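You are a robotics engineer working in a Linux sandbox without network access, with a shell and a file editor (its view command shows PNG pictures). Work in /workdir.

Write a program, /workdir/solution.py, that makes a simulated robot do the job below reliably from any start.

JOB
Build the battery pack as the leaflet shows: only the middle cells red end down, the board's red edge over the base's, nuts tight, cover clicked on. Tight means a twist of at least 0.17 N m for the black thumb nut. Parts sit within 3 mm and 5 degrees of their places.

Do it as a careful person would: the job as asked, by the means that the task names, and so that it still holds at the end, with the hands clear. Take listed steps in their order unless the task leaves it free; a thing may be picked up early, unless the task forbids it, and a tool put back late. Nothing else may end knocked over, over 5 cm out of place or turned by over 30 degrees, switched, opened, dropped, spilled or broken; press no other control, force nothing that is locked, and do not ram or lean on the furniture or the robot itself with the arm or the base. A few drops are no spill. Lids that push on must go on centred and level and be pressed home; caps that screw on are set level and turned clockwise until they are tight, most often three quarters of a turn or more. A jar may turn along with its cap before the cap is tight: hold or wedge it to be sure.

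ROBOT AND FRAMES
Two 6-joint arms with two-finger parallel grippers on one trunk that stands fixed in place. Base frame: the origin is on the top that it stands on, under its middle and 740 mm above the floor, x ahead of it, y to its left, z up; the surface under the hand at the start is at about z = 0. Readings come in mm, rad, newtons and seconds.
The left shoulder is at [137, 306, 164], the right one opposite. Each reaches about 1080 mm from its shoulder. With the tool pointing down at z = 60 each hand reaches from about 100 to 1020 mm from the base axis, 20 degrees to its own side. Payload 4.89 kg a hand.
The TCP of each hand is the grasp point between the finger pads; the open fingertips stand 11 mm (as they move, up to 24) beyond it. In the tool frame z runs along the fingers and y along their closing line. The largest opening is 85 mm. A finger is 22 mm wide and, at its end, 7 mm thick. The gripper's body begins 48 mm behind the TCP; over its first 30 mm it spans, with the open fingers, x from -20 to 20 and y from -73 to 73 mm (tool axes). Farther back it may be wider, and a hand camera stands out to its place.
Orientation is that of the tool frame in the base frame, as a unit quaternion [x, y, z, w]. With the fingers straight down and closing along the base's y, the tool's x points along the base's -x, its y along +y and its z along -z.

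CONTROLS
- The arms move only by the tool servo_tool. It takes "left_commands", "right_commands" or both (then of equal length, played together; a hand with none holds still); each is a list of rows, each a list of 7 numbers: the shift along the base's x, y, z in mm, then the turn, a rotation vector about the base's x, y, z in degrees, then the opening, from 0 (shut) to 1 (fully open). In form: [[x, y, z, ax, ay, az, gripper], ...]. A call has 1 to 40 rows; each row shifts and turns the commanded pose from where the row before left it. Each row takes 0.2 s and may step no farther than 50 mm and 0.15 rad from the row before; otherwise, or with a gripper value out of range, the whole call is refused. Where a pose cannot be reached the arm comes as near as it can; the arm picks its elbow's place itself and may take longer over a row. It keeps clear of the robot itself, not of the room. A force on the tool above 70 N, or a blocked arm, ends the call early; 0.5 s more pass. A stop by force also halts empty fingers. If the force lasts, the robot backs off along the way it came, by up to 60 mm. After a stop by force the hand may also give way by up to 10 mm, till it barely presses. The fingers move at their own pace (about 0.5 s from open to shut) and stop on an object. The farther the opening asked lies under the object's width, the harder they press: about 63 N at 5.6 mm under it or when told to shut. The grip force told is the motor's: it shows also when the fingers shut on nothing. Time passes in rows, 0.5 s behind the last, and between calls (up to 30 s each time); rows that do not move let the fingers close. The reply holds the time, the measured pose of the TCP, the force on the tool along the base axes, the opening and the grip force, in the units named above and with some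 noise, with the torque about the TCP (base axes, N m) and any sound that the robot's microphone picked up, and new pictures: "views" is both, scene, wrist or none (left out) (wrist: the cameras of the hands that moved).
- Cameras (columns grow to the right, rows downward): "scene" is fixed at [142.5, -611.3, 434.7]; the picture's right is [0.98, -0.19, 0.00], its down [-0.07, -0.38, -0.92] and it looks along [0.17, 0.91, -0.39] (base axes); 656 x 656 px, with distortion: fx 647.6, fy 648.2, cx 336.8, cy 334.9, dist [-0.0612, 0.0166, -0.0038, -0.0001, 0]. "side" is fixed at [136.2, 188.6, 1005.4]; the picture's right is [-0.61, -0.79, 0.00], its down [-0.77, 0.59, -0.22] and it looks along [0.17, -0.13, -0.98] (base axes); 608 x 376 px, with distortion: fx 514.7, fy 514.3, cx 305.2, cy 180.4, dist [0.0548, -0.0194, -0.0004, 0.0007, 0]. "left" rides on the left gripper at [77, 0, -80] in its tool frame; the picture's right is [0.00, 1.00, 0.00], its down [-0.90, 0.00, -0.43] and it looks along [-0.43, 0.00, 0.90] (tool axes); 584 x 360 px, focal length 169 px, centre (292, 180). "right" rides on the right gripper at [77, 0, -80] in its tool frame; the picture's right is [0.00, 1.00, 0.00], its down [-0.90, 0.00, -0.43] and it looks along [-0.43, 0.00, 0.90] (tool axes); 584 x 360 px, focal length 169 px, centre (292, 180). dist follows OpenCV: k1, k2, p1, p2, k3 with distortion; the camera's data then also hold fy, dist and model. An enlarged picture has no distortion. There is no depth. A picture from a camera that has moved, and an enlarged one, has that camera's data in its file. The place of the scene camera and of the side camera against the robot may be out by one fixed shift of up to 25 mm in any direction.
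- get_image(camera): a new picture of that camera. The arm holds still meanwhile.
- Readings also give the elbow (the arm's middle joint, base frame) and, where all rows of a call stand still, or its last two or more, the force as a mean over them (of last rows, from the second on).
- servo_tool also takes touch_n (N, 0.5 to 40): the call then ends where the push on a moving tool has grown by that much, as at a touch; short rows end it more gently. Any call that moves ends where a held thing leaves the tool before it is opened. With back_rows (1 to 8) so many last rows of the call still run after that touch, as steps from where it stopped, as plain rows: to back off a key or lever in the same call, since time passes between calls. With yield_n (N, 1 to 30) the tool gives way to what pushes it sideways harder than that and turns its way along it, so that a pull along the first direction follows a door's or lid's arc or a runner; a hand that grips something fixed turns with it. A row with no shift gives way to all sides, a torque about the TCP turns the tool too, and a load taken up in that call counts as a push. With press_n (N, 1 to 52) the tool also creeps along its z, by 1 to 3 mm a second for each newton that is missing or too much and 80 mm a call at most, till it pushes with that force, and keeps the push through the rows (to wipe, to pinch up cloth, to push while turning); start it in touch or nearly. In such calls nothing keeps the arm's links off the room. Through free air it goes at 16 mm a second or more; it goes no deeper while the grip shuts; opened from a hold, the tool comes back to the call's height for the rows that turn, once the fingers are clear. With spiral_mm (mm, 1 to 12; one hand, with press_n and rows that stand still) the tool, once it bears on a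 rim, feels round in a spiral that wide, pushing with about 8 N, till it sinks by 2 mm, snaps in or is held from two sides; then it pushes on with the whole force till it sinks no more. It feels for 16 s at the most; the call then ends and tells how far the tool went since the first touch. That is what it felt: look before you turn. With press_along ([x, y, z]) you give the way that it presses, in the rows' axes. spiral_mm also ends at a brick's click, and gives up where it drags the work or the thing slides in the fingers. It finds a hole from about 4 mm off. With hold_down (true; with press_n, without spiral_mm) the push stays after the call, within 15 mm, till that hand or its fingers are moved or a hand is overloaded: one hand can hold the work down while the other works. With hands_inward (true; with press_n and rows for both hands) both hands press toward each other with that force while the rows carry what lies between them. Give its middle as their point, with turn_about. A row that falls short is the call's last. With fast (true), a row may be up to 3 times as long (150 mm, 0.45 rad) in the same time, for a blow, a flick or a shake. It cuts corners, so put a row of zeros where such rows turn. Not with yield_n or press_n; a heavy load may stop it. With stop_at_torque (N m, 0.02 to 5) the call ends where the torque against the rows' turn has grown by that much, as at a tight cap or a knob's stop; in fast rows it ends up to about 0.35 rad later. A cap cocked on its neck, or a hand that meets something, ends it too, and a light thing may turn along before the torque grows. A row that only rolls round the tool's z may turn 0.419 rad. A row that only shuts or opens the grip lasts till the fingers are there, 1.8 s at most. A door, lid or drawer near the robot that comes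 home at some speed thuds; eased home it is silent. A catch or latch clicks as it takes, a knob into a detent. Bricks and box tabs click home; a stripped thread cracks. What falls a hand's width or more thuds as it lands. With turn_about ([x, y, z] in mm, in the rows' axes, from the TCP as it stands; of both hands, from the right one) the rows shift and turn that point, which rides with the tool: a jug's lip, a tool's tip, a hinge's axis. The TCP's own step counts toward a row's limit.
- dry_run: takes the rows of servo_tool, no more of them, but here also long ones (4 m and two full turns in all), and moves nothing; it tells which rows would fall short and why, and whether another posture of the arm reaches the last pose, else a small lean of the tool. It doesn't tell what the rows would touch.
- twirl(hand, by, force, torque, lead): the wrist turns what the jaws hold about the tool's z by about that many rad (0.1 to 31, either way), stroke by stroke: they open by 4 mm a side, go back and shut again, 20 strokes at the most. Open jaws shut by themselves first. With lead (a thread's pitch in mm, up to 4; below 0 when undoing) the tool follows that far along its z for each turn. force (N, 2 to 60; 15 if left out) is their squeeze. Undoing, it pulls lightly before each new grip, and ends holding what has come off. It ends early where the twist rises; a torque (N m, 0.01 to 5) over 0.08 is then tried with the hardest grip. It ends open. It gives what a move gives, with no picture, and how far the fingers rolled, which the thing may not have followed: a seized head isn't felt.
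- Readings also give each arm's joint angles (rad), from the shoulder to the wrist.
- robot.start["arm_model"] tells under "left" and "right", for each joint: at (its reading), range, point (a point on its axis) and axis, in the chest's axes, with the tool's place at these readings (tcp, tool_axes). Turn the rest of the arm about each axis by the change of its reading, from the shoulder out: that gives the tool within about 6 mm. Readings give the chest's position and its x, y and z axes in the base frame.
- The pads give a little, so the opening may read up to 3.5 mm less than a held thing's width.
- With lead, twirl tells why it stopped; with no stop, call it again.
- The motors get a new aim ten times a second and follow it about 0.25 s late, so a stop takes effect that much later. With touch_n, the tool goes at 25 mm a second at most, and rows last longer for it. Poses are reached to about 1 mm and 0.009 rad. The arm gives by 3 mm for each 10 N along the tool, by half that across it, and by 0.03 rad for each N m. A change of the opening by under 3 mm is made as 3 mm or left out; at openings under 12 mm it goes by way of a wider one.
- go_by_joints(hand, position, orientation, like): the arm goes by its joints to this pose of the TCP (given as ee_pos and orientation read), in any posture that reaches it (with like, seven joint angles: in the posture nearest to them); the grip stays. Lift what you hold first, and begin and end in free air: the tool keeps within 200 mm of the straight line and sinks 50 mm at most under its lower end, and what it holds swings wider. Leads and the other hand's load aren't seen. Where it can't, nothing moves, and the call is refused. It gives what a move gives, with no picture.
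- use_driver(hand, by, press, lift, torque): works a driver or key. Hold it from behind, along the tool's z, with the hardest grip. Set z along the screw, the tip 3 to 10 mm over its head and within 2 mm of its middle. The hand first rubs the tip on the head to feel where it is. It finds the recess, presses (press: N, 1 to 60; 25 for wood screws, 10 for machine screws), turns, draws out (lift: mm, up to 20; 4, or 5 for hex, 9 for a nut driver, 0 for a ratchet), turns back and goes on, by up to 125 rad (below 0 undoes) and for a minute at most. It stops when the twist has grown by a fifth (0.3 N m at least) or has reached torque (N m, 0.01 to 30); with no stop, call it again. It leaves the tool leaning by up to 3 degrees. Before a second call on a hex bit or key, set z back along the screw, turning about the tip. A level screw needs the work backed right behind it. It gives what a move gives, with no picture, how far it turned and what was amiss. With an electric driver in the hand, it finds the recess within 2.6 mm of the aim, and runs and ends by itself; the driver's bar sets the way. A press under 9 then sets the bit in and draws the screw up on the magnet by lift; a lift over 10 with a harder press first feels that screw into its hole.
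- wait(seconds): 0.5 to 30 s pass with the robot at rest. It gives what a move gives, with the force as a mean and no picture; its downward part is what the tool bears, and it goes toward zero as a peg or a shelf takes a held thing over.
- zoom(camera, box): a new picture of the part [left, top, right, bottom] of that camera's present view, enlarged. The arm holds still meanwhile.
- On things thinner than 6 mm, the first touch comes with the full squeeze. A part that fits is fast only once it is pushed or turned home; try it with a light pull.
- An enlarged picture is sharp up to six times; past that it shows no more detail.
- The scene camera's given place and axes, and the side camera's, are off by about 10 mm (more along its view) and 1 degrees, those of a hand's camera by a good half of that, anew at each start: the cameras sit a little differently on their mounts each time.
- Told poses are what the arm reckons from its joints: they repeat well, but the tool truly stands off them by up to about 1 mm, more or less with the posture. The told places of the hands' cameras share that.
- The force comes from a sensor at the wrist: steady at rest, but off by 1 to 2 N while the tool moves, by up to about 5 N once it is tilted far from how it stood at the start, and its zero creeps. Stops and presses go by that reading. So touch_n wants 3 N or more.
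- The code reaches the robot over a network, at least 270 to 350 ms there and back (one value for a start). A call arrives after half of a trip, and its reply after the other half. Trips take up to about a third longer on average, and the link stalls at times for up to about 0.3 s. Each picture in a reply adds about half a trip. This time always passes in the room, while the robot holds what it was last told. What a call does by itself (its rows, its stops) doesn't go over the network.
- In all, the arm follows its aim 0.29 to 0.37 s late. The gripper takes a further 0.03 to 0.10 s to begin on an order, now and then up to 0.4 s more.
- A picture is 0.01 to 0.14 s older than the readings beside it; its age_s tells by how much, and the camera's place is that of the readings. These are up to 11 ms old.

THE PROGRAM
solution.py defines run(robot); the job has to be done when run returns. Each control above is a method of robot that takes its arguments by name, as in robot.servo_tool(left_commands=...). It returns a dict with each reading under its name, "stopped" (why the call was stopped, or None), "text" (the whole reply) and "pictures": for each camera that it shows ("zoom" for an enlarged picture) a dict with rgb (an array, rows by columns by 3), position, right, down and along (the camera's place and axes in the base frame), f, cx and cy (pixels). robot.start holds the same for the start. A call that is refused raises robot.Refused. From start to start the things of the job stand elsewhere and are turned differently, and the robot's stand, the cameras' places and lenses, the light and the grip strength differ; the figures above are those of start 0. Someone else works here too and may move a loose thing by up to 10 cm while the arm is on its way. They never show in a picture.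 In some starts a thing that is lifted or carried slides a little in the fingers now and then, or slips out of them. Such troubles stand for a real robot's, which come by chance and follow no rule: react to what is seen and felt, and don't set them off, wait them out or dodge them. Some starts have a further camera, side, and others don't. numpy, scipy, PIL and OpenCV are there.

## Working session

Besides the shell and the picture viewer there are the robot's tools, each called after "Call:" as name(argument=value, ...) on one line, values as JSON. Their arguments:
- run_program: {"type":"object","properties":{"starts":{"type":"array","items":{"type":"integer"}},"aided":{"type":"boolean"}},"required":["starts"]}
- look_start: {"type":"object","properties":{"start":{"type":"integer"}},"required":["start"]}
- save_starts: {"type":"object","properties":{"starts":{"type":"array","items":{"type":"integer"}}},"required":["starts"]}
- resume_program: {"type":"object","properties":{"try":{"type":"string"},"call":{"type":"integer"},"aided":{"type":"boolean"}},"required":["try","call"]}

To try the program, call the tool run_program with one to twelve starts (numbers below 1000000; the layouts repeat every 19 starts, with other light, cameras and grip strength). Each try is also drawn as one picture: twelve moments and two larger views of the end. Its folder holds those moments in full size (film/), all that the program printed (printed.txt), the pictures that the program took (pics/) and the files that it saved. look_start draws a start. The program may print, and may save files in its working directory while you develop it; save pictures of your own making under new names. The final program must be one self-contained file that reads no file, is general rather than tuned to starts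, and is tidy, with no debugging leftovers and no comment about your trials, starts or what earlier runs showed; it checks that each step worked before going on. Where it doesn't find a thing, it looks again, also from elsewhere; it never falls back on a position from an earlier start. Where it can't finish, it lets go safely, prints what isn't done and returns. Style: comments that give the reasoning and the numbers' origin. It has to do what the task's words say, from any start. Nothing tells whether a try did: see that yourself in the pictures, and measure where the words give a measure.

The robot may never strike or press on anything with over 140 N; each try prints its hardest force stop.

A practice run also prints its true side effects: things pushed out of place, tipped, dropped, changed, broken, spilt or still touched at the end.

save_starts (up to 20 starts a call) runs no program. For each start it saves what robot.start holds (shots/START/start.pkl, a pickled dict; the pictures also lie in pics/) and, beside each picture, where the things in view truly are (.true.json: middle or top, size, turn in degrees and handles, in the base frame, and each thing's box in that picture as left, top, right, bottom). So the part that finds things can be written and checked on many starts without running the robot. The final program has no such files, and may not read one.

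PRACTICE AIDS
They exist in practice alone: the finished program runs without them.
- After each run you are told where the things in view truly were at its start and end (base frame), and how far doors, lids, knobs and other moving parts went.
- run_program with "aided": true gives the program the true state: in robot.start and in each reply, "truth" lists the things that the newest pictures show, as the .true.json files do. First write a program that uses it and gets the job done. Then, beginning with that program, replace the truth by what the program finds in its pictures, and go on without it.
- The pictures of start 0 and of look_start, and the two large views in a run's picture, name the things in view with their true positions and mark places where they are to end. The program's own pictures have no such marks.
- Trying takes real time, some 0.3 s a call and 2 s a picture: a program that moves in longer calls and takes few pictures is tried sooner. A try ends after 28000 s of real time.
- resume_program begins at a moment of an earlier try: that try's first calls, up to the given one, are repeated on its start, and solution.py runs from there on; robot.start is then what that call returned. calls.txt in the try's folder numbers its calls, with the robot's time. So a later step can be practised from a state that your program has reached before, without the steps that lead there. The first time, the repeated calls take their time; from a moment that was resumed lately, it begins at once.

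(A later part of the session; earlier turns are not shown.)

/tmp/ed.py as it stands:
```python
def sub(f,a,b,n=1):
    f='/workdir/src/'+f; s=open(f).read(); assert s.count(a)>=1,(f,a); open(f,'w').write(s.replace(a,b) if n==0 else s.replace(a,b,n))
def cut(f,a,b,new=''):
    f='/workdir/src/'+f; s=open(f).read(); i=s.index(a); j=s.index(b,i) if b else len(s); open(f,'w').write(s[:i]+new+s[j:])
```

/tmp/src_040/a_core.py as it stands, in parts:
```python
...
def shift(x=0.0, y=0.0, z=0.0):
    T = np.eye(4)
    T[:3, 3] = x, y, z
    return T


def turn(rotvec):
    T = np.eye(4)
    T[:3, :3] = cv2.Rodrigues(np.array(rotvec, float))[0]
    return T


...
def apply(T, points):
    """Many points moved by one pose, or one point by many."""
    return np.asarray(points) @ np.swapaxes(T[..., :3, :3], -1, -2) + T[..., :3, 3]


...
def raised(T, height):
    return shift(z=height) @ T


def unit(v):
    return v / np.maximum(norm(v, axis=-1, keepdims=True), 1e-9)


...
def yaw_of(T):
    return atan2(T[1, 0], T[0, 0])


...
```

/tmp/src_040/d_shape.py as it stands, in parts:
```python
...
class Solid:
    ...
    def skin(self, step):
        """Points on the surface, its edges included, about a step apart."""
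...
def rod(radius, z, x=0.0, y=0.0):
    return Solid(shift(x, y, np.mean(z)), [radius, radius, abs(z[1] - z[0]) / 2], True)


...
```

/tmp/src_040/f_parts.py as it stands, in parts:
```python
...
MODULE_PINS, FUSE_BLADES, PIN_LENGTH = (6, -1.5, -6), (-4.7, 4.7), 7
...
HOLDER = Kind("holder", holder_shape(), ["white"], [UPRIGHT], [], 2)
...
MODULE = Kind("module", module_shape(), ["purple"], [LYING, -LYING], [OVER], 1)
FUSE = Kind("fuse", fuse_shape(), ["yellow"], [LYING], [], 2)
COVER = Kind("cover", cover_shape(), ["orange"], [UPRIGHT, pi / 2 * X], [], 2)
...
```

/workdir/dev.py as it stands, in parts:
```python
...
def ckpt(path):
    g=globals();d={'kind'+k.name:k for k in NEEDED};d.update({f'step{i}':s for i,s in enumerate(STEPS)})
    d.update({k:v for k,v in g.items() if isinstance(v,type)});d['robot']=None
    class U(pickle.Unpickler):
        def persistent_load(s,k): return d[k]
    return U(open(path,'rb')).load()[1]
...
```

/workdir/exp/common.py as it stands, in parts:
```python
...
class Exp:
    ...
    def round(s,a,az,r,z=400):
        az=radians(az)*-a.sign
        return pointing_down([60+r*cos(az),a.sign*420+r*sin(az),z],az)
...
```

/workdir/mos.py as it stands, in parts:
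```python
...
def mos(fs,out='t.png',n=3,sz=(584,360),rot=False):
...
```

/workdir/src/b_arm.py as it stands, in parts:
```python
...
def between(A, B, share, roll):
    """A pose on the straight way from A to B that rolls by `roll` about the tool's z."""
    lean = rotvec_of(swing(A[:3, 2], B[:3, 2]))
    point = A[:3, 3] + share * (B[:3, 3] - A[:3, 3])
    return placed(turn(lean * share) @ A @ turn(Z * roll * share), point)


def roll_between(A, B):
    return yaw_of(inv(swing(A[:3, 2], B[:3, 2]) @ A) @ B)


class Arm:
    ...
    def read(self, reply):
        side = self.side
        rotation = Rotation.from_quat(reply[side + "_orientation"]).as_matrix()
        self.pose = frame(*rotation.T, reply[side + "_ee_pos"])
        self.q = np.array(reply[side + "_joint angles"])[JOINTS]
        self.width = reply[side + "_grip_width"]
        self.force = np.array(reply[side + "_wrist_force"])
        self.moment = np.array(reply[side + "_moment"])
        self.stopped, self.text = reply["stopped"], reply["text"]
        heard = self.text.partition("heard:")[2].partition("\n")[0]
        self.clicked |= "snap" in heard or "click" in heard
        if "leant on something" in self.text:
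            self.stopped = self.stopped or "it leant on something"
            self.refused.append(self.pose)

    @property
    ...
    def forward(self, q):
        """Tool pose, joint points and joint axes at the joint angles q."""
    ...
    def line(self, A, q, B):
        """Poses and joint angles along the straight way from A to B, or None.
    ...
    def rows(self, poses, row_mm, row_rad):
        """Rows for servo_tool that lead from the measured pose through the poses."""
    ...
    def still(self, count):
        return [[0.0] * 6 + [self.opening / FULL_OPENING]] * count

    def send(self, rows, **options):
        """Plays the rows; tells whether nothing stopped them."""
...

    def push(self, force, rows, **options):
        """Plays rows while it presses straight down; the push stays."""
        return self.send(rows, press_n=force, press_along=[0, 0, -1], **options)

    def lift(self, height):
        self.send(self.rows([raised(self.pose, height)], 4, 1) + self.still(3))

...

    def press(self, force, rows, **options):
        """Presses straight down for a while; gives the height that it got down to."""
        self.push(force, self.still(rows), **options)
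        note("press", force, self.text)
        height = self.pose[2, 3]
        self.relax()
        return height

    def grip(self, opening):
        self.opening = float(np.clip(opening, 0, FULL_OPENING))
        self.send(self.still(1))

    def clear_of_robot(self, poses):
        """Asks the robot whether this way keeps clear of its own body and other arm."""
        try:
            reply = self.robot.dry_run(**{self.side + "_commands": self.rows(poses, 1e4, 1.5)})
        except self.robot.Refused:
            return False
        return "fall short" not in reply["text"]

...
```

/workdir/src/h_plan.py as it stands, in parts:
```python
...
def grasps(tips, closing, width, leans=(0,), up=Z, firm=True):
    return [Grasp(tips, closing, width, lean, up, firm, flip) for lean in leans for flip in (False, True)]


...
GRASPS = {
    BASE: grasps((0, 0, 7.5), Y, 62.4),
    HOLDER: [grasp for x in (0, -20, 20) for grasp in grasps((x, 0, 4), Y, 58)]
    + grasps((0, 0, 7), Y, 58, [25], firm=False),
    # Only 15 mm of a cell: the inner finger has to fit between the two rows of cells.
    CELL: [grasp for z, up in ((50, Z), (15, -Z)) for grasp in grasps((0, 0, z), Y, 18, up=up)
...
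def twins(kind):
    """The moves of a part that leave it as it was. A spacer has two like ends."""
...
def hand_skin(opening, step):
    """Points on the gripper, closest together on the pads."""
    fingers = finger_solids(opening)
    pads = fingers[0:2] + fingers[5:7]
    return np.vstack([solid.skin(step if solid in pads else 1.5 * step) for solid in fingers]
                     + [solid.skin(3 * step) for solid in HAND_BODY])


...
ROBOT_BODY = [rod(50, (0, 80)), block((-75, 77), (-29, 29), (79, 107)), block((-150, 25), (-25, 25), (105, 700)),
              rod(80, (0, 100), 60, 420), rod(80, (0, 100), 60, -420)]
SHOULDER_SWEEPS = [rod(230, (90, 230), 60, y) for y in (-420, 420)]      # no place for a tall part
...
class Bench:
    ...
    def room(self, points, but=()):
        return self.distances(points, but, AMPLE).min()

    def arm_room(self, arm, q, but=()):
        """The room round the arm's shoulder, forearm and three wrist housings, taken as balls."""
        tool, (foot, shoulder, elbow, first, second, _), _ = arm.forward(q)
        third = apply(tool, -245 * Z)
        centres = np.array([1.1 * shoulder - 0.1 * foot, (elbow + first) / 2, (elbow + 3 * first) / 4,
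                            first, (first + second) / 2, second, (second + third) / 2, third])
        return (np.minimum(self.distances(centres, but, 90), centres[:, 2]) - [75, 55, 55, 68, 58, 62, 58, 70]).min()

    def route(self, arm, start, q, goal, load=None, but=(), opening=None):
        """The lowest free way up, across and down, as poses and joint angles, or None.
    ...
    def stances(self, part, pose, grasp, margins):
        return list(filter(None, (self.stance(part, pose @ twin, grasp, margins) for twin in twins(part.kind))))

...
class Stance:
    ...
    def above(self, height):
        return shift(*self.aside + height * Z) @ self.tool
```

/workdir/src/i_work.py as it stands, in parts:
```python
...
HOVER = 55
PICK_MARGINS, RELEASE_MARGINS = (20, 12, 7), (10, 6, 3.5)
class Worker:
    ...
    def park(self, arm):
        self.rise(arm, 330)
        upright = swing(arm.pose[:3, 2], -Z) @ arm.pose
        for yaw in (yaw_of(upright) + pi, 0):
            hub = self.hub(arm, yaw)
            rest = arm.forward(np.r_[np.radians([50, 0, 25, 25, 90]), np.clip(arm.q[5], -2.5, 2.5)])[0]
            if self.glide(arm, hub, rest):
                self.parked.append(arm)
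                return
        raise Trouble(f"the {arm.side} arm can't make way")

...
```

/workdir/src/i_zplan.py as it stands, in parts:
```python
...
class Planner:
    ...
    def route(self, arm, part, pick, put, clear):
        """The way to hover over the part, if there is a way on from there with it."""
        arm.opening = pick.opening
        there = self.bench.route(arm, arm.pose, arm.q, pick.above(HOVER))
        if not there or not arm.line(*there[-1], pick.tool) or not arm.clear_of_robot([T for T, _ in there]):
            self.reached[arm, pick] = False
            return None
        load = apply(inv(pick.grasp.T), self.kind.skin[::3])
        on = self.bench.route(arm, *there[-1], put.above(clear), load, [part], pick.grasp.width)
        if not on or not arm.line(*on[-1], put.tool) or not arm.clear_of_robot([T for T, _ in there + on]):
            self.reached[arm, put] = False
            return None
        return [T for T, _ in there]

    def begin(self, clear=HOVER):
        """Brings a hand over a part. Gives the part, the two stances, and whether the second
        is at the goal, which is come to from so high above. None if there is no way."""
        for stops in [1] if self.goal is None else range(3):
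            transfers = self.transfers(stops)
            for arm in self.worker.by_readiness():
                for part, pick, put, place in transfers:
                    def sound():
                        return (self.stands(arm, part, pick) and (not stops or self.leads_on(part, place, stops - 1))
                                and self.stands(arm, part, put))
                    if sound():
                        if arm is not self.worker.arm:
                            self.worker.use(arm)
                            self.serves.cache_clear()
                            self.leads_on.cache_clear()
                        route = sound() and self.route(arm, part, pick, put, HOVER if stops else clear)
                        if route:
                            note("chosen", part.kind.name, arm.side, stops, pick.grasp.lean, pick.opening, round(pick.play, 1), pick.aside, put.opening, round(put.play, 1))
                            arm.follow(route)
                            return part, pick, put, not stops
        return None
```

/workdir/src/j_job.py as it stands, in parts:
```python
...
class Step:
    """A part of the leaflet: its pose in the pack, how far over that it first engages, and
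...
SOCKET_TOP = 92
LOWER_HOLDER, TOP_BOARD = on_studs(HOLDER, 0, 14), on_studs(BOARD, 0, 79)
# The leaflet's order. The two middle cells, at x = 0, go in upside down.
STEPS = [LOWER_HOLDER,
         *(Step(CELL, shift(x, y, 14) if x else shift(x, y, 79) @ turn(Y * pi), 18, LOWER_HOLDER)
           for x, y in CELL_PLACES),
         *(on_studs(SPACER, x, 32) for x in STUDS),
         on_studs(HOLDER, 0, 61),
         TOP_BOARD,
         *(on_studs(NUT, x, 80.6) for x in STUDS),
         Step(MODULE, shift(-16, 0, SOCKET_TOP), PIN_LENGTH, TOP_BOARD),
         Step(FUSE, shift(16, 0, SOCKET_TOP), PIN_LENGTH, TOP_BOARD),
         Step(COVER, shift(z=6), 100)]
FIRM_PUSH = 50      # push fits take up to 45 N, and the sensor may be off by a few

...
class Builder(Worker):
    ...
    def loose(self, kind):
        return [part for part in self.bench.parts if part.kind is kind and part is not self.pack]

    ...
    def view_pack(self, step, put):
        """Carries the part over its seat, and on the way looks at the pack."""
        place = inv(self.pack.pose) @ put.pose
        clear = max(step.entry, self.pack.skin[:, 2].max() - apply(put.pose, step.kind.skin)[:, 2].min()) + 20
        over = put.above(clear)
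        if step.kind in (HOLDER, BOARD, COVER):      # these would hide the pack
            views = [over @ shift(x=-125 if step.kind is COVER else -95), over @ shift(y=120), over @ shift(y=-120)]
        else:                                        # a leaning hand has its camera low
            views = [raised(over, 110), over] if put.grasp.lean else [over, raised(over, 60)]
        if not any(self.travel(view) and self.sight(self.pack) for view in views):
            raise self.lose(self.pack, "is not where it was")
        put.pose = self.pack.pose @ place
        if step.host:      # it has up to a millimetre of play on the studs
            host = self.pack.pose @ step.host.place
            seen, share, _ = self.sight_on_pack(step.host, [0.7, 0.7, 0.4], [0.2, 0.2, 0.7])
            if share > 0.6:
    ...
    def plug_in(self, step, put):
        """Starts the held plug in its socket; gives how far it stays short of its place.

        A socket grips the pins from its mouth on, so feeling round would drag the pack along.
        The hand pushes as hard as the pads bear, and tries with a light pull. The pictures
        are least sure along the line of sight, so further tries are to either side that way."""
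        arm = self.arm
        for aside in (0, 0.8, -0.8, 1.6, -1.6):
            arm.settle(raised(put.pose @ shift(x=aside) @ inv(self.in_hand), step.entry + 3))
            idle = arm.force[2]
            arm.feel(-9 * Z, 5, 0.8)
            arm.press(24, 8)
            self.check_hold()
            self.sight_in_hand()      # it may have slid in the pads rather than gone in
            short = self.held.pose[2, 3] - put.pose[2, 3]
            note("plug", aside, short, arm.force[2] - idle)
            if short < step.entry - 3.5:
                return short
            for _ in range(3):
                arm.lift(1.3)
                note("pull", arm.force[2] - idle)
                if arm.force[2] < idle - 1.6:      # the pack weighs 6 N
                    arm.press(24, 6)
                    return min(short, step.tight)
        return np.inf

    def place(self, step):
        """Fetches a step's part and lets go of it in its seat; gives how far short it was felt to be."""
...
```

View /tmp/m.png

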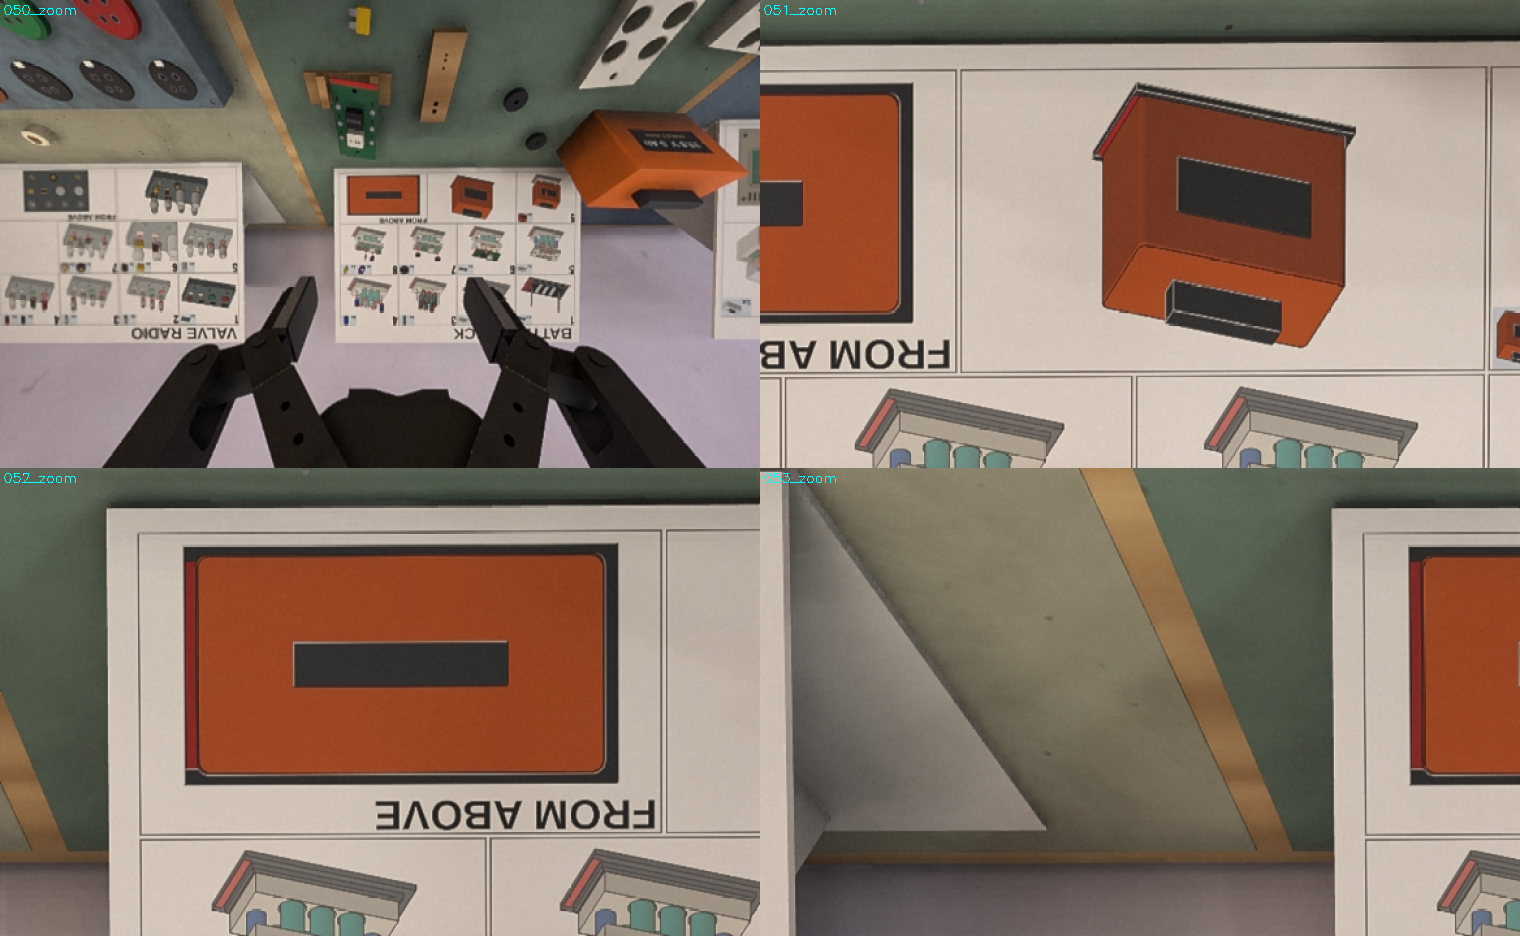

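```bash
cd /workdir && export OMP_NUM_THREADS=1
cat > /tmp/a.py <<'E'
exec(open('/tmp/ed.py').read())
cut('b_arm.py','    def push(self','    def lift(self','''    def give(self, force):
        """How far the tool yields to a force: by the stated figures, and by 0.29 mrad a N m in
        each of the three big joints, as measured in presses."""
        tool, points, axes = self.forward(self.q)
        levers, along = np.cross(axes, tool[:3, 3] - points)[:3], tool[:3, 2]
        return 0.15 * (force + along * (along @ force)) + 0.29e-6 * levers.T @ levers @ force

    def push(self, force, rows, **options):
        """Plays rows while it presses straight down; the push stays. It aims a little inward,
        as the bending arm would else shove the work outward."""
        along = -Z if "spiral_mm" in options else unit(self.give(-Z))
        return self.send(rows, press_n=force, press_along=along.tolist(), **options)

''')
cut('b_arm.py','    def lift(self','    def press(self','''    def nudge(self, move):
        self.send(self.rows([shift(*move) @ self.pose], 4, 1) + self.still(3))

    def relax(self):
        """Takes a push off, as the arm would lunge when it lets go."""
        if self.force[2] > 1.5:
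            self.nudge(self.give((self.force[2] - 1) * Z))

''')
sub('j_job.py','arm.lift(1.3)','arm.nudge(1.3 * Z)')
sub('b_arm.py','''        if "leant on something" in self.text:
            self.stopped = self.stopped or "it leant on something"
            self.refused.append(self.pose)
''','''        for report in ("leant on something", "out of reach"):
            if report in self.text:
                self.stopped = self.stopped or report
                self.refused.append(self.pose)
''')
sub('j_job.py','''         Step(MODULE, shift(-16, 0, SOCKET_TOP), PIN_LENGTH, TOP_BOARD),
         Step(FUSE, shift(16, 0, SOCKET_TOP), PIN_LENGTH, TOP_BOARD),
''','''         Step(FUSE, shift(16, 0, SOCKET_TOP), PIN_LENGTH, TOP_BOARD),
         Step(MODULE, shift(-16, 0, SOCKET_TOP), PIN_LENGTH, TOP_BOARD),
''')
sub('j_job.py',"# The leaflet's order. The two middle cells, at x = 0, go in upside down.","# The leaflet's order. The two middle cells, at x = 0, go in upside down. Fuse and module share\n# one picture; the fuse is first, as fingers that hold it would not pass the wider module.")
sub('i_work.py','''        for yaw in (yaw_of(upright) + pi, 0):
''','''        # Turned well inward, it has its shoulder behind the bench.
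        for inward, yaw in itertools.product((65, 50), (yaw_of(upright) + pi, 0)):
''')
sub('i_work.py','np.radians([50, 0, 25, 25, 90])','np.radians([inward, 0, 25, 25, 90])')
sub('h_plan.py','''              rod(80, (0, 100), 60, 420), rod(80, (0, 100), 60, -420)]''','''              *(rod(radius, (0, top), 60, y) for y in (-420, 420) for radius, top in ((86, 100), (66, 230)))]''')
sub('h_plan.py','''    + grasps((0, 0, 7), Y, 58, [25], firm=False),''','''    + grasps((0, 0, 7), Y, 58, [25], firm=False) + grasps((42, 0, 7), Y, 58, (0, 25, -25), firm=False),''')
sub('j_job.py','''            views = [over @ shift(x=-125 if step.kind is COVER else -95), over @ shift(y=120), over @ shift(y=-120)]
''','''            back = shift(x=-125 if step.kind is COVER else -95)
            views = [over @ move for move in (back, shift(y=120), shift(y=-120), turn(Z * pi) @ back,
                                              turn(Z * pi / 2) @ back, turn(-Z * pi / 2) @ back)]
''')
E
python - < /tmp/a.py; python - <<'E'
from dev import *
import dev
dev.note=lambda *a:0
b=ckpt('runs/041_start10/s09.ckpt'); part=b.loose(HOLDER)[0]
for g in GRASPS[HOLDER]:
    for s in b.bench.stances(part,part.pose,g,PICK_MARGINS): print(g.lean,s.tool[:3,3].round(),s.tool[0,0].round(1),s.opening,round(s.play,1),end=' | ')
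print()
b=ckpt('runs/041_start7/s00.ckpt'); arm=b.arm
p=pickle.load(open('runs/041_start7/n0219_sight_holder.pkl','rb'));T=raised(p['tool'],42)
part=min(b.loose(HOLDER),key=lambda x:norm(x.middle-T[:3,3]));g=GRASPS[HOLDER][0]
q=arm.line(arm.pose,arm.q,T)[-1][1];print(arm.side,q,b.pack.pose[:3,3],np.degrees(yaw_of(b.pack.pose)))
load=apply(inv(g.T),HOLDER.skin[::3])
for tw in twins(HOLDER):
    over=raised(b.pack.pose@STEPS[0].place@tw@g.T,95)
    for m in (np.eye(4),shift(x=-95),shift(y=120),shift(y=-120)):
        v=over@m;print(v[:3,3],b.bench.route(arm,T,q,v,load,[part],58) is not None,b.bench.room(apply(v,np.r_[load,hand_skin(58,7)]),[part]))
mos(['runs/041_start12/n0364_sight_cell.jpg',glob.glob('runs/041_start7/n1186_onpack*.jpg')[0],glob.glob('runs/041_start7/n1242_in*.jpg')[0]],'/tmp/m.png',3,(500,310))
E
```

```text
0 [ 73. 256.  23.] 1.0 70 5.4 | 0 [ 73. 256.  23.] -1.0 70 5.4 | 0 [ 73. 256.  23.] -1.0 70 5.4 | 0 [ 73. 256.  23.] 1.0 70 5.4 | 0 [ 93. 255.  23.] 1.0 78 7.7 | 0 [ 53. 257.  23.] -1.0 70 5.1 | 0 [ 93. 255.  23.] -1.0 78 7.7 | 0 [ 53. 257.  23.] 1.0 70 5.1 | 0 [ 53. 257.  23.] 1.0 70 5.1 | 0 [ 93. 255.  23.] -1.0 78 7.7 | 0 [ 53. 257.  23.] -1.0 70 5.1 | 0 [ 93. 255.  23.] 1.0 78 7.7 | 25 [ 65. 257.  25.] 0.9 70 5.4 | 25 [ 81. 256.  25.] -0.9 78 9.1 | 25 [ 65. 257.  25.] -0.9 70 5.4 | 25 [ 81. 256.  25.] 0.9 78 9.1 | 0 [ 31. 258.  26.] 1.0 70 5.6 | 0 [115. 254.  26.] -1.0 78 11.5 | 0 [ 31. 258.  26.] -1.0 70 5.6 | 0 [115. 254.  26.] 1.0 78 11.5 | 25 [ 23. 259.  25.] 0.9 78 9.4 | 25 [123. 254.  25.] -0.9 78 11.5 | 25 [ 23. 259.  25.] -0.9 78 9.4 | 25 [123. 254.  25.] 0.9 78 11.5 | 25 [ 39. 258.  25.] 0.9 70 5.4 | 25 [107. 255.  25.] -0.9 70 4.0 | 25 [ 39. 258.  25.] -0.9 70 5.4 | 25 [107. 255.  25.] 0.9 70 4.0 | 
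right [ 1.2   0.64  1.43  2.06  1.57 -1.86] [180.3   32.49   0.13] -140.9519042785677
[180.24  32.62 132.5 ] True 15.0
[106.46 -27.23 132.59] True 2.140825368887704
[255.84 -60.57 132.93] False 15.0
[104.65 125.81 132.07] False 15.0
[180.24  32.62 132.5 ] True 15.0
[254.02  92.47 132.4 ] True 15.0
[104.65 125.81 132.07] False 15.0
[255.84 -60.57 132.93] True 15.0
```

View /tmp/m.png

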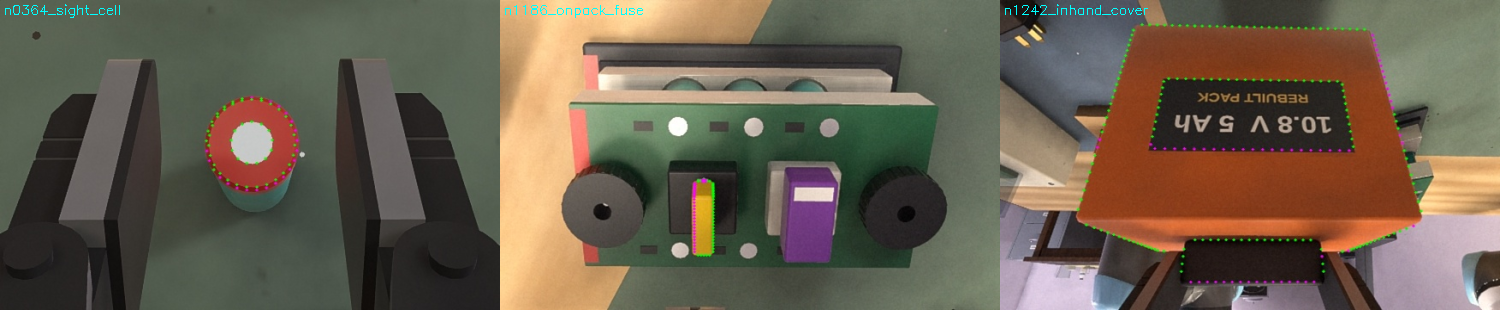

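```bash
cd /workdir && export OMP_NUM_THREADS=1 && sed -n '/    def disc/,/return self/p' src/d_shape.py; python - <<'E'
from dev import *
import dev
dev.note=lambda *a:0
b=ckpt('runs/041_start7/s00.ckpt'); arm=b.arm
p=pickle.load(open('runs/041_start7/n0219_sight_holder.pkl','rb'));T=raised(p['tool'],42)
part=min(b.loose(HOLDER),key=lambda x:norm(x.middle-T[:3,3]));g=GRASPS[HOLDER][0]
q=arm.line(arm.pose,arm.q,T)[-1][1]
load=apply(inv(g.T),HOLDER.skin[::3])
v=raised(b.pack.pose@STEPS[0].place@g.T,95)@shift(y=120)
def passable(arm,way,body,z,but):
    self=b.bench
    for (A, _), (B, q) in zip(way, way[1:]):
        level = min(A[2, 3], B[2, 3]) > z - 1
        if not np.allclose(A, B, atol=0.01):
            poses = np.array([between(A, B, share, roll_between(A, B)) for share in (0.25, 0.5, 0.75, 1)])
            points = np.vstack([apply(T, body) for T in poses])
            if min(self.room(points, but), points[:, 2].min()) < (10 if level else 2): print('room',z,B[:3,3]);return False
            if self.arm_room(arm, q, but) < 3: print('arm',z,B[:3,3],self.arm_room(arm, q, but));return False
    return True
b.bench.passable=passable
b.bench.route(arm,T,q,v,load,[part],58)
E
```

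```text
    def disc(self, radius, x, y, z, colour, up=1):
        """A round mark or hole on a face that looks up or down."""
        self.uncolour(rod(radius, (z - 1, z + 1), x, y))
        outward = self.circle(radius, self.step)
        self.add_edges([x, y, z] + radius * outward, np.cross(Z, outward), up * Z, up * Z)
        self.add_spots([x, y, z] + 0.5 * radius * outward[::3], up * Z, colour)
        return self
```

```bash
cd /workdir && export OMP_NUM_THREADS=1 && cat > /tmp/a.py <<'E'
exec(open('/tmp/ed.py').read())
sub('d_shape.py','0.5 * radius * outward[::3]','0.75 * radius * outward[::3]')
cut('i_zplan.py','        arm.opening = pick.opening\n','            self.reached[arm, pick] = False','''        there = self.bench.route(arm, arm.pose, arm.q, pick.above(HOVER), opening=pick.opening)
        down = there and arm.line(*there[-1], pick.tool)
        if down:      # the robot judges a way by the fingers as they stand
            arm.grip(pick.opening)
        if not down or not arm.clear_of_robot([T for T, _ in there + down]):
''')
sub('i_zplan.py','''        for stops in [1] if self.goal is None else range(3):
''','''        if self.worker.arm.pose[2, 3] > 190 and self.worker.arm.opening > 50:
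            self.worker.arm.grip(40)
        for stops in [1] if self.goal is None else range(3):
''')
E
python - < /tmp/a.py; sed -i 's/        a.clear_of_robot=clear/        a.clear_of_robot=clear;a.grip=lambda o,a=a:setattr(a,"opening",o)/' /tmp/p2.py; python build.py exp/devrun.py
```

```text
(no output)
```

Call:
run_program(starts=[10,13,14,15,16,17,18])

```text
start 10: the program ran to its end; ended at 1779 s after 974 calls; force stops 0; side effects: none; picture: runs/043_start10/film.png
truly, at the start (base frame, mm): battery pack base middle [233.0, 75.0, 44.0], turned -90.0 degrees; cell holder middle [73.0, 256.0, 9.0], turned -3.0 degrees; cell holder middle [216.0, 230.0, 9.0], turned -59.0 degrees; teal cell middle [181.0, -94.0, 38.0], turned 98.0 degrees; teal cell middle [175.0, -52.0, 38.0], turned 168.0 degrees; teal cell middle [285.0, -141.0, 32.0], turned -173.0 degrees; teal cell middle [256.0, -45.0, 32.0], turned 1.0 degrees; teal cell middle [232.0, -129.0, 38.0], turned 18.0 degrees; teal cell middle [227.0, -87.0, 38.0], turned 88.0 degrees; blue spacer middle [138.0, 122.0, 15.0], turned -173.0 degrees; blue spacer middle [366.0, 80.0, 15.0], turned -61.0 degrees; green contact board middle [423.0, -167.0, 7.0], turned -96.0 degrees; black thumb nut middle [321.0, 138.0, 8.0], turned 16.0 degrees; black thumb nut middle [328.0, 203.0, 8.0], turned 172.0 degrees; yellow blade fuse middle [94.0, 63.0, 3.0], turned -142.0 degrees; purple balance module middle [445.0, -67.0, 7.0], turned -28.0 degrees
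truly, at the end (base frame, mm): battery pack base middle [238.0, 71.0, 44.0], turned -97.0 degrees; cell holder middle [238.0, 71.0, 70.0], turned -97.0 degrees; cell holder middle [238.0, 71.0, 23.0], turned -97.0 degrees; teal cell middle [218.0, 49.0, 46.0], turned 98.0 degrees; teal cell middle [255.0, 68.0, 46.0], turned 174.0 degrees; teal cell middle [252.0, 44.0, 46.0], turned 169.0 degrees; teal cell middle [258.0, 92.0, 46.0], turned 0.0 degrees; teal cell middle [221.0, 73.0, 46.0], turned -15.0 degrees; teal cell middle [224.0, 97.0, 46.0], turned 81.0 degrees; blue spacer middle [232.0, 25.0, 46.0], turned -165.0 degrees; blue spacer middle [243.0, 118.0, 46.0], turned -66.0 degrees; green contact board middle [237.0, 71.0, 86.0], turned -97.0 degrees; black thumb nut middle [244.0, 118.0, 89.0], turned -20.0 degrees; black thumb nut middle [232.0, 24.0, 89.0], turned 9.0 degrees; yellow blade fuse middle [236.0, 55.0, 95.0], turned -97.0 degrees; purple balance module middle [240.0, 86.0, 96.0], turned 83.0 degrees
BUILT
calls 974 sim 1779 wall 3181

start 13: the program ran to its end; ended at 1679 s after 1010 calls; force stops 0; side effects: none; picture: runs/043_start13/film.png
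truly, at the start (base frame, mm): battery pack base middle [217.0, 52.0, 44.0], turned -3.0 degrees; cell holder middle [175.0, 196.0, 9.0], turned 112.0 degrees; cell holder middle [315.0, 254.0, 9.0], turned -116.0 degrees; teal cell middle [267.0, -183.0, 38.0], turned 83.0 degrees; teal cell middle [272.0, -141.0, 38.0], turned 153.0 degrees; teal cell middle [125.0, -89.0, 32.0], turned 151.0 degrees; teal cell middle [361.0, -86.0, 32.0], turned -78.0 degrees; teal cell middle [307.0, -230.0, 38.0], turned 3.0 degrees; teal cell middle [313.0, -189.0, 38.0], turned 73.0 degrees; blue spacer middle [251.0, -90.0, 15.0], turned -166.0 degrees; blue spacer middle [288.0, -59.0, 15.0], turned -81.0 degrees; green contact board middle [451.0, -189.0, 17.0], turned -149.0 degrees; black thumb nut middle [444.0, 107.0, 8.0], turned 85.0 degrees; black thumb nut middle [425.0, 16.0, 8.0], turned -158.0 degrees; yellow blade fuse middle [414.0, -89.0, 3.0], turned 146.0 degrees; purple balance module middle [314.0, 139.0, 7.0], turned -117.0 degrees
truly, at the end (base frame, mm): battery pack base middle [257.0, 62.0, 44.0], turned -28.0 degrees; cell holder middle [256.0, 62.0, 23.0], turned 152.0 degrees; cell holder middle [256.0, 62.0, 70.0], turned 152.0 degrees; teal cell middle [269.0, 36.0, 46.0], turned 80.0 degrees; teal cell middle [264.0, 77.0, 46.0], turned -174.0 degrees; teal cell middle [227.0, 58.0, 46.0], turned 161.0 degrees; teal cell middle [243.0, 89.0, 46.0], turned -39.0 degrees; teal cell middle [248.0, 47.0, 46.0], turned -61.0 degrees; teal cell middle [285.0, 67.0, 46.0], turned 77.0 degrees; blue spacer middle [298.0, 40.0, 46.0], turned -160.0 degrees; blue spacer middle [215.0, 84.0, 46.0], turned -85.0 degrees; green contact board middle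 [256.0, 62.0, 86.0], turned -27.0 degrees; black thumb nut middle [298.0, 40.0, 89.0], turned 34.0 degrees; black thumb nut middle [215.0, 84.0, 89.0], turned -176.0 degrees; yellow blade fuse middle [271.0, 55.0, 95.0], turned -27.0 degrees; purple balance module middle [242.0, 70.0, 96.0], turned 153.0 degrees
BUILT
calls 1010 sim 1679 wall 2792

start 14: the program ran to its end; ended at 1844 s after 1028 calls; force stops 0; side effects: none; picture: runs/043_start14/film.png
truly, at the start (base frame, mm): battery pack base middle [246.0, -31.0, 44.0], turned -178.0 degrees; cell holder middle [143.0, 89.0, 9.0], turned -53.0 degrees; cell holder middle [290.0, 121.0, 9.0], turned -138.0 degrees; teal cell middle [266.0, -209.0, 38.0], turned 102.0 degrees; teal cell middle [258.0, -168.0, 38.0], turned 172.0 degrees; teal cell middle [133.0, -185.0, 32.0], turned 91.0 degrees; teal cell middle [303.0, -158.0, 38.0], turned -48.0 degrees; teal cell middle [320.0, -240.0, 38.0], turned 22.0 degrees; teal cell middle [312.0, -199.0, 38.0], turned 92.0 degrees; blue spacer middle [178.0, -190.0, 15.0], turned 104.0 degrees; blue spacer middle [348.0, -10.0, 15.0], turned 38.0 degrees; green contact board middle [405.0, -231.0, 21.0], turned -80.0 degrees; black thumb nut middle [404.0, 292.0, 8.0], turned -169.0 degrees; black thumb nut middle [390.0, 137.0, 8.0], turned -119.0 degrees; yellow blade fuse middle [484.0, -170.0, 3.0], turned -73.0 degrees; purple balance module middle [151.0, -311.0, 7.0], turned -163.0 degrees
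truly, at the end (base frame, mm): battery pack base middle [243.0, -31.0, 44.0], turned -178.0 degrees; cell holder middle [243.0, -31.0, 23.0], turned 2.0 degrees; cell holder middle [243.0, -31.0, 70.0], turned -178.0 degrees; teal cell middle [268.0, -48.0, 46.0], turned 123.0 degrees; teal cell middle [243.0, -13.0, 46.0], turned 136.0 degrees; teal cell middle [267.0, -13.0, 46.0], turned 85.0 degrees; teal cell middle [220.0, -49.0, 46.0], turned -61.0 degrees; teal cell middle [244.0, -48.0, 46.0], turned 44.0 degrees; teal cell middle [219.0, -14.0, 46.0], turned 132.0 degrees; blue spacer middle [197.0, -32.0, 46.0], turned 95.0 degrees; blue spacer middle [291.0, -29.0, 46.0], turned 43.0 degrees; green contact board middle [243.0, -30.0, 86.0], turned -178.0 degrees; black thumb nut middle [290.0, -29.0, 89.0], turned 147.0 degrees; black thumb nut middle [196.0, -33.0, 89.0], turned -171.0 degrees; yellow blade fuse middle [227.0, -31.0, 95.0], turned 2.0 degrees; orange pack cover middle [243.0, -31.0, 73.0], turned -178.0 degrees
Trouble: the fuse is not where it was.
BUILT
calls 1028 sim 1843 wall 3132

start 15: the program ran to its end; ended at 1966 s after 1082 calls; force stops 0; side effects: none; picture: runs/043_start15/film.png
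truly, at the start (base frame, mm): battery pack base middle [182.0, 118.0, 44.0], turned -145.0 degrees; cell holder middle [177.0, 284.0, 9.0], turned -29.0 degrees; cell holder middle [328.0, 166.0, 9.0], turned -113.0 degrees; teal cell middle [280.0, -97.0, 38.0], turned 102.0 degrees; teal cell middle [271.0, -56.0, 38.0], turned 172.0 degrees; teal cell middle [111.0, -61.0, 32.0], turned -149.0 degrees; teal cell middle [316.0, -46.0, 38.0], turned -48.0 degrees; teal cell middle [334.0, -128.0, 38.0], turned 22.0 degrees; teal cell middle [325.0, -87.0, 38.0], turned 92.0 degrees; blue spacer middle [406.0, 132.0, 15.0], turned 113.0 degrees; blue spacer middle [215.0, -182.0, 15.0], turned -100.0 degrees; green contact board middle [430.0, -153.0, 20.0], turned 75.0 degrees; black thumb nut middle [450.0, 153.0, 8.0], turned -126.0 degrees; black thumb nut middle [426.0, 69.0, 8.0], turned 71.0 degrees; yellow blade fuse middle [162.0, -28.0, 3.0], turned -19.0 degrees; purple balance module middle [327.0, -199.0, 7.0], turned 101.0 degrees
truly, at the end (base frame, mm): battery pack base middle [180.0, 117.0, 44.0], turned -146.0 degrees; cell holder middle [180.0, 117.0, 23.0], turned 34.0 degrees; cell holder middle [180.0, 117.0, 70.0], turned -146.0 degrees; teal cell middle [170.0, 89.0, 46.0], turned 72.0 degrees; teal cell middle [189.0, 102.0, 46.0], turned 129.0 degrees; teal cell middle [209.0, 115.0, 46.0], turned -144.0 degrees; teal cell middle [150.0, 118.0, 46.0], turned -35.0 degrees; teal cell middle [170.0, 131.0, 46.0], turned -7.0 degrees; teal cell middle [190.0, 145.0, 46.0], turned 79.0 degrees; blue spacer middle [219.0, 143.0, 46.0], turned 132.0 degrees; blue spacer middle [141.0, 91.0, 46.0], turned -124.0 degrees; green contact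 board middle [180.0, 117.0, 86.0], turned -146.0 degrees; black thumb nut middle [141.0, 91.0, 89.0], turned -175.0 degrees; black thumb nut middle [219.0, 143.0, 89.0], turned 47.0 degrees; yellow blade fuse middle [167.0, 108.0, 95.0], turned 34.0 degrees; purple balance module middle [193.0, 126.0, 96.0], turned 34.0 degrees
Trouble: the module is not where it was.
Trouble: the module is out of reach as it seems to lie.
BUILT
calls 1082 sim 1966 wall 3135

start 16: the program ran to its end; ended at 2129 s after 1266 calls; force stops 0; side effects: none; picture: runs/043_start16/film.png
truly, at the start (base frame, mm): battery pack base middle [267.0, 67.0, 44.0], turned -92.0 degrees; cell holder middle [257.0, 257.0, 9.0], turned 126.0 degrees; cell holder middle [363.0, 245.0, 9.0], turned -90.0 degrees; teal cell middle [294.0, -112.0, 38.0], turned 73.0 degrees; teal cell middle [306.0, -72.0, 38.0], turned 143.0 degrees; teal cell middle [192.0, -102.0, 32.0], turned -65.0 degrees; teal cell middle [350.0, -86.0, 38.0], turned -77.0 degrees; teal cell middle [326.0, -166.0, 38.0], turned -7.0 degrees; teal cell middle [338.0, -126.0, 38.0], turned 63.0 degrees; blue spacer middle [161.0, 22.0, 15.0], turned 108.0 degrees; blue spacer middle [382.0, 62.0, 15.0], turned 17.0 degrees; green contact board middle [479.0, -140.0, 7.0], turned 78.0 degrees; black thumb nut middle [422.0, 128.0, 8.0], turned 41.0 degrees; black thumb nut middle [490.0, 128.0, 8.0], turned -46.0 degrees; yellow blade fuse middle [470.0, 68.0, 3.0], turned 124.0 degrees; purple balance module middle [160.0, 102.0, 7.0], turned 101.0 degrees
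truly, at the end (base frame, mm): battery pack base middle [267.0, 65.0, 44.0], turned -95.0 degrees; cell holder middle [267.0, 65.0, 23.0], turned 86.0 degrees; cell holder middle [267.0, 65.0, 70.0], turned -95.0 degrees; teal cell middle [286.0, 87.0, 46.0], turned 114.0 degrees; teal cell middle [250.0, 66.0, 46.0], turned 126.0 degrees; teal cell middle [251.0, 90.0, 46.0], turned -62.0 degrees; teal cell middle [283.0, 40.0, 46.0], turned -66.0 degrees; teal cell middle [284.0, 63.0, 46.0], turned 15.0 degrees; teal cell middle [248.0, 42.0, 46.0], turned 73.0 degrees; blue spacer middle [263.0, 18.0, 46.0], turned 118.0 degrees; blue spacer middle [271.0, 112.0, 46.0], turned 15.0 degrees; green contact board middle [266.0, 65.0, 86.0], turned -95.0 degrees; black thumb nut middle [270.0, 112.0, 89.0], turned -55.0 degrees; black thumb nut middle [263.0, 18.0, 89.0], turned -112.0 degrees; yellow blade fuse middle [265.0, 49.0, 95.0], turned 85.0 degrees; purple balance module middle [267.0, 80.0, 96.0], turned 85.0 degrees
Trouble: the holder is not where it was.
Trouble: the right arm did not get through: stopped in row 5 (right hand): the held thing left the tool; the commanded pose is now the measured one.
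the cell has slipped out
Trouble: the right arm did not get through: stopped in row 4 (right hand): the held thing left the tool; the commanded pose is now the measured one.
the cover has slipped out
Trouble: the right arm did not get through: stopped in row 6 (right hand): the held thing left the tool; the commanded pose is now the measured one.
the cover has slipped out
BUILT
calls 1266 sim 2129 wall 3098

start 17: the program ran to its end; ended at 2225 s after 1287 calls; force stops 1, the hardest at 70 N; side effects: none; picture: runs/043_start17/film.png
truly, at the start (base frame, mm): battery pack base middle [232.0, 46.0, 44.0], turned 33.0 degrees; cell holder middle [186.0, 283.0, 9.0], turned 99.0 degrees; cell holder middle [345.0, 257.0, 9.0], turned -84.0 degrees; teal cell middle [299.0, -139.0, 38.0], turned 97.0 degrees; teal cell middle [294.0, -98.0, 38.0], turned 167.0 degrees; teal cell middle [78.0, -87.0, 32.0], turned 39.0 degrees; teal cell middle [339.0, -92.0, 38.0], turned -53.0 degrees; teal cell middle [350.0, -175.0, 38.0], turned 17.0 degrees; teal cell middle [345.0, -133.0, 38.0], turned 87.0 degrees; blue spacer middle [241.0, -97.0, 15.0], turned -175.0 degrees; blue spacer middle [477.0, 65.0, 15.0], turned -26.0 degrees; green contact board middle [466.0, -130.0, 14.0], turned 73.0 degrees; black thumb nut middle [367.0, 76.0, 8.0], turned 102.0 degrees; black thumb nut middle [434.0, 87.0, 8.0], turned 72.0 degrees; yellow blade fuse middle [255.0, 183.0, 3.0], turned 106.0 degrees; purple balance module middle [185.0, -174.0, 7.0], turned 89.0 degrees
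truly, at the end (base frame, mm): battery pack base middle [272.0, 54.0, 44.0], turned 32.0 degrees; cell holder middle [273.0, 54.0, 70.0], turned 32.0 degrees; cell holder middle [272.0, 54.0, 23.0], turned -148.0 degrees; teal cell middle [302.0, 53.0, 46.0], turned 89.0 degrees; teal cell middle [282.0, 40.0, 46.0], turned 125.0 degrees; teal cell middle [261.0, 27.0, 46.0], turned 33.0 degrees; teal cell middle [243.0, 56.0, 46.0], turned -10.0 degrees; teal cell middle [263.0, 69.0, 46.0], turned -1.0 degrees; teal cell middle [283.0, 82.0, 46.0], turned 59.0 degrees; blue spacer middle [312.0, 79.0, 46.0], turned -160.0 degrees; blue spacer middle [232.0, 30.0, 46.0], turned -21.0 degrees; green contact board middle [272.0, 54.0, 86.0], turned 32.0 degrees; black thumb nut middle [312.0, 79.0, 89.0], turned 44.0 degrees; black thumb nut middle [232.0, 29.0, 89.0], turned -3.0 degrees; purple balance module middle [259.0, 45.0, 96.0], turned -148.0 degrees; orange pack cover middle [272.0, 54.0, 73.0], turned -148.0 degrees
Trouble: the board is not where it was.
Trouble: the nut is not where it was.
Trouble: the nut is not where it was.
Trouble: the nut is not where it was.
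Trouble: the nut is not where it was.
Trouble: the nut is not where it was.
Trouble: the nut is not where it was.
Trouble: the nut is not where it was.
BUILT
calls 1287 sim 2225 wall 3222

start 18: the program ran to its end; ended at 2040 s after 1197 calls; force stops 0; side effects: none; picture: runs/043_start18/film.png
truly, at the start (base frame, mm): battery pack base middle [285.0, 58.0, 44.0], turned -80.0 degrees; cell holder middle [338.0, 217.0, 9.0], turned -33.0 degrees; cell holder middle [151.0, 56.0, 9.0], turned -56.0 degrees; teal cell middle [275.0, -122.0, 38.0], turned 99.0 degrees; teal cell middle [269.0, -81.0, 38.0], turned 169.0 degrees; teal cell middle [134.0, -78.0, 32.0], turned 64.0 degrees; teal cell middle [314.0, -73.0, 38.0], turned -51.0 degrees; teal cell middle [327.0, -156.0, 38.0], turned 19.0 degrees; teal cell middle [321.0, -115.0, 38.0], turned 89.0 degrees; blue spacer middle [182.0, 170.0, 15.0], turned -18.0 degrees; blue spacer middle [442.0, -220.0, 15.0], turned 170.0 degrees; green contact board middle [439.0, -69.0, 19.0], turned -20.0 degrees; black thumb nut middle [456.0, 126.0, 8.0], turned 77.0 degrees; black thumb nut middle [497.0, 41.0, 8.0], turned -49.0 degrees; purple balance module middle [400.0, -183.0, 7.0], turned -148.0 degrees; orange pack cover middle [463.0, 248.0, 66.0], turned -87.0 degrees
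truly, at the end (base frame, mm): battery pack base middle [285.0, 55.0, 44.0], turned -83.0 degrees; cell holder middle [284.0, 56.0, 23.0], turned -83.0 degrees; cell holder middle [284.0, 56.0, 70.0], turned -83.0 degrees; teal cell middle [270.0, 30.0, 46.0], turned 89.0 degrees; teal cell middle [267.0, 54.0, 46.0], turned 153.0 degrees; teal cell middle [304.0, 34.0, 46.0], turned 69.0 degrees; teal cell middle [264.0, 77.0, 46.0], turned -57.0 degrees; teal cell middle [301.0, 58.0, 46.0], turned 9.0 degrees; teal cell middle [299.0, 82.0, 46.0], turned 123.0 degrees; blue spacer middle [290.0, 9.0, 46.0], turned -17.0 degrees; blue spacer middle [279.0, 102.0, 46.0], turned 169.0 degrees; green contact board middle [284.0, 55.0, 86.0], turned -83.0 degrees; black thumb nut middle [290.0, 9.0, 89.0], turned 24.0 degrees; black thumb nut middle [279.0, 102.0, 89.0], turned -102.0 degrees; purple balance module middle [282.0, 71.0, 96.0], turned 97.0 degrees; orange pack cover middle [285.0, 55.0, 73.0], turned -83.0 degrees
Trouble: the module does not go in.
BUILT
calls 1197 sim 2039 wall 3789
```

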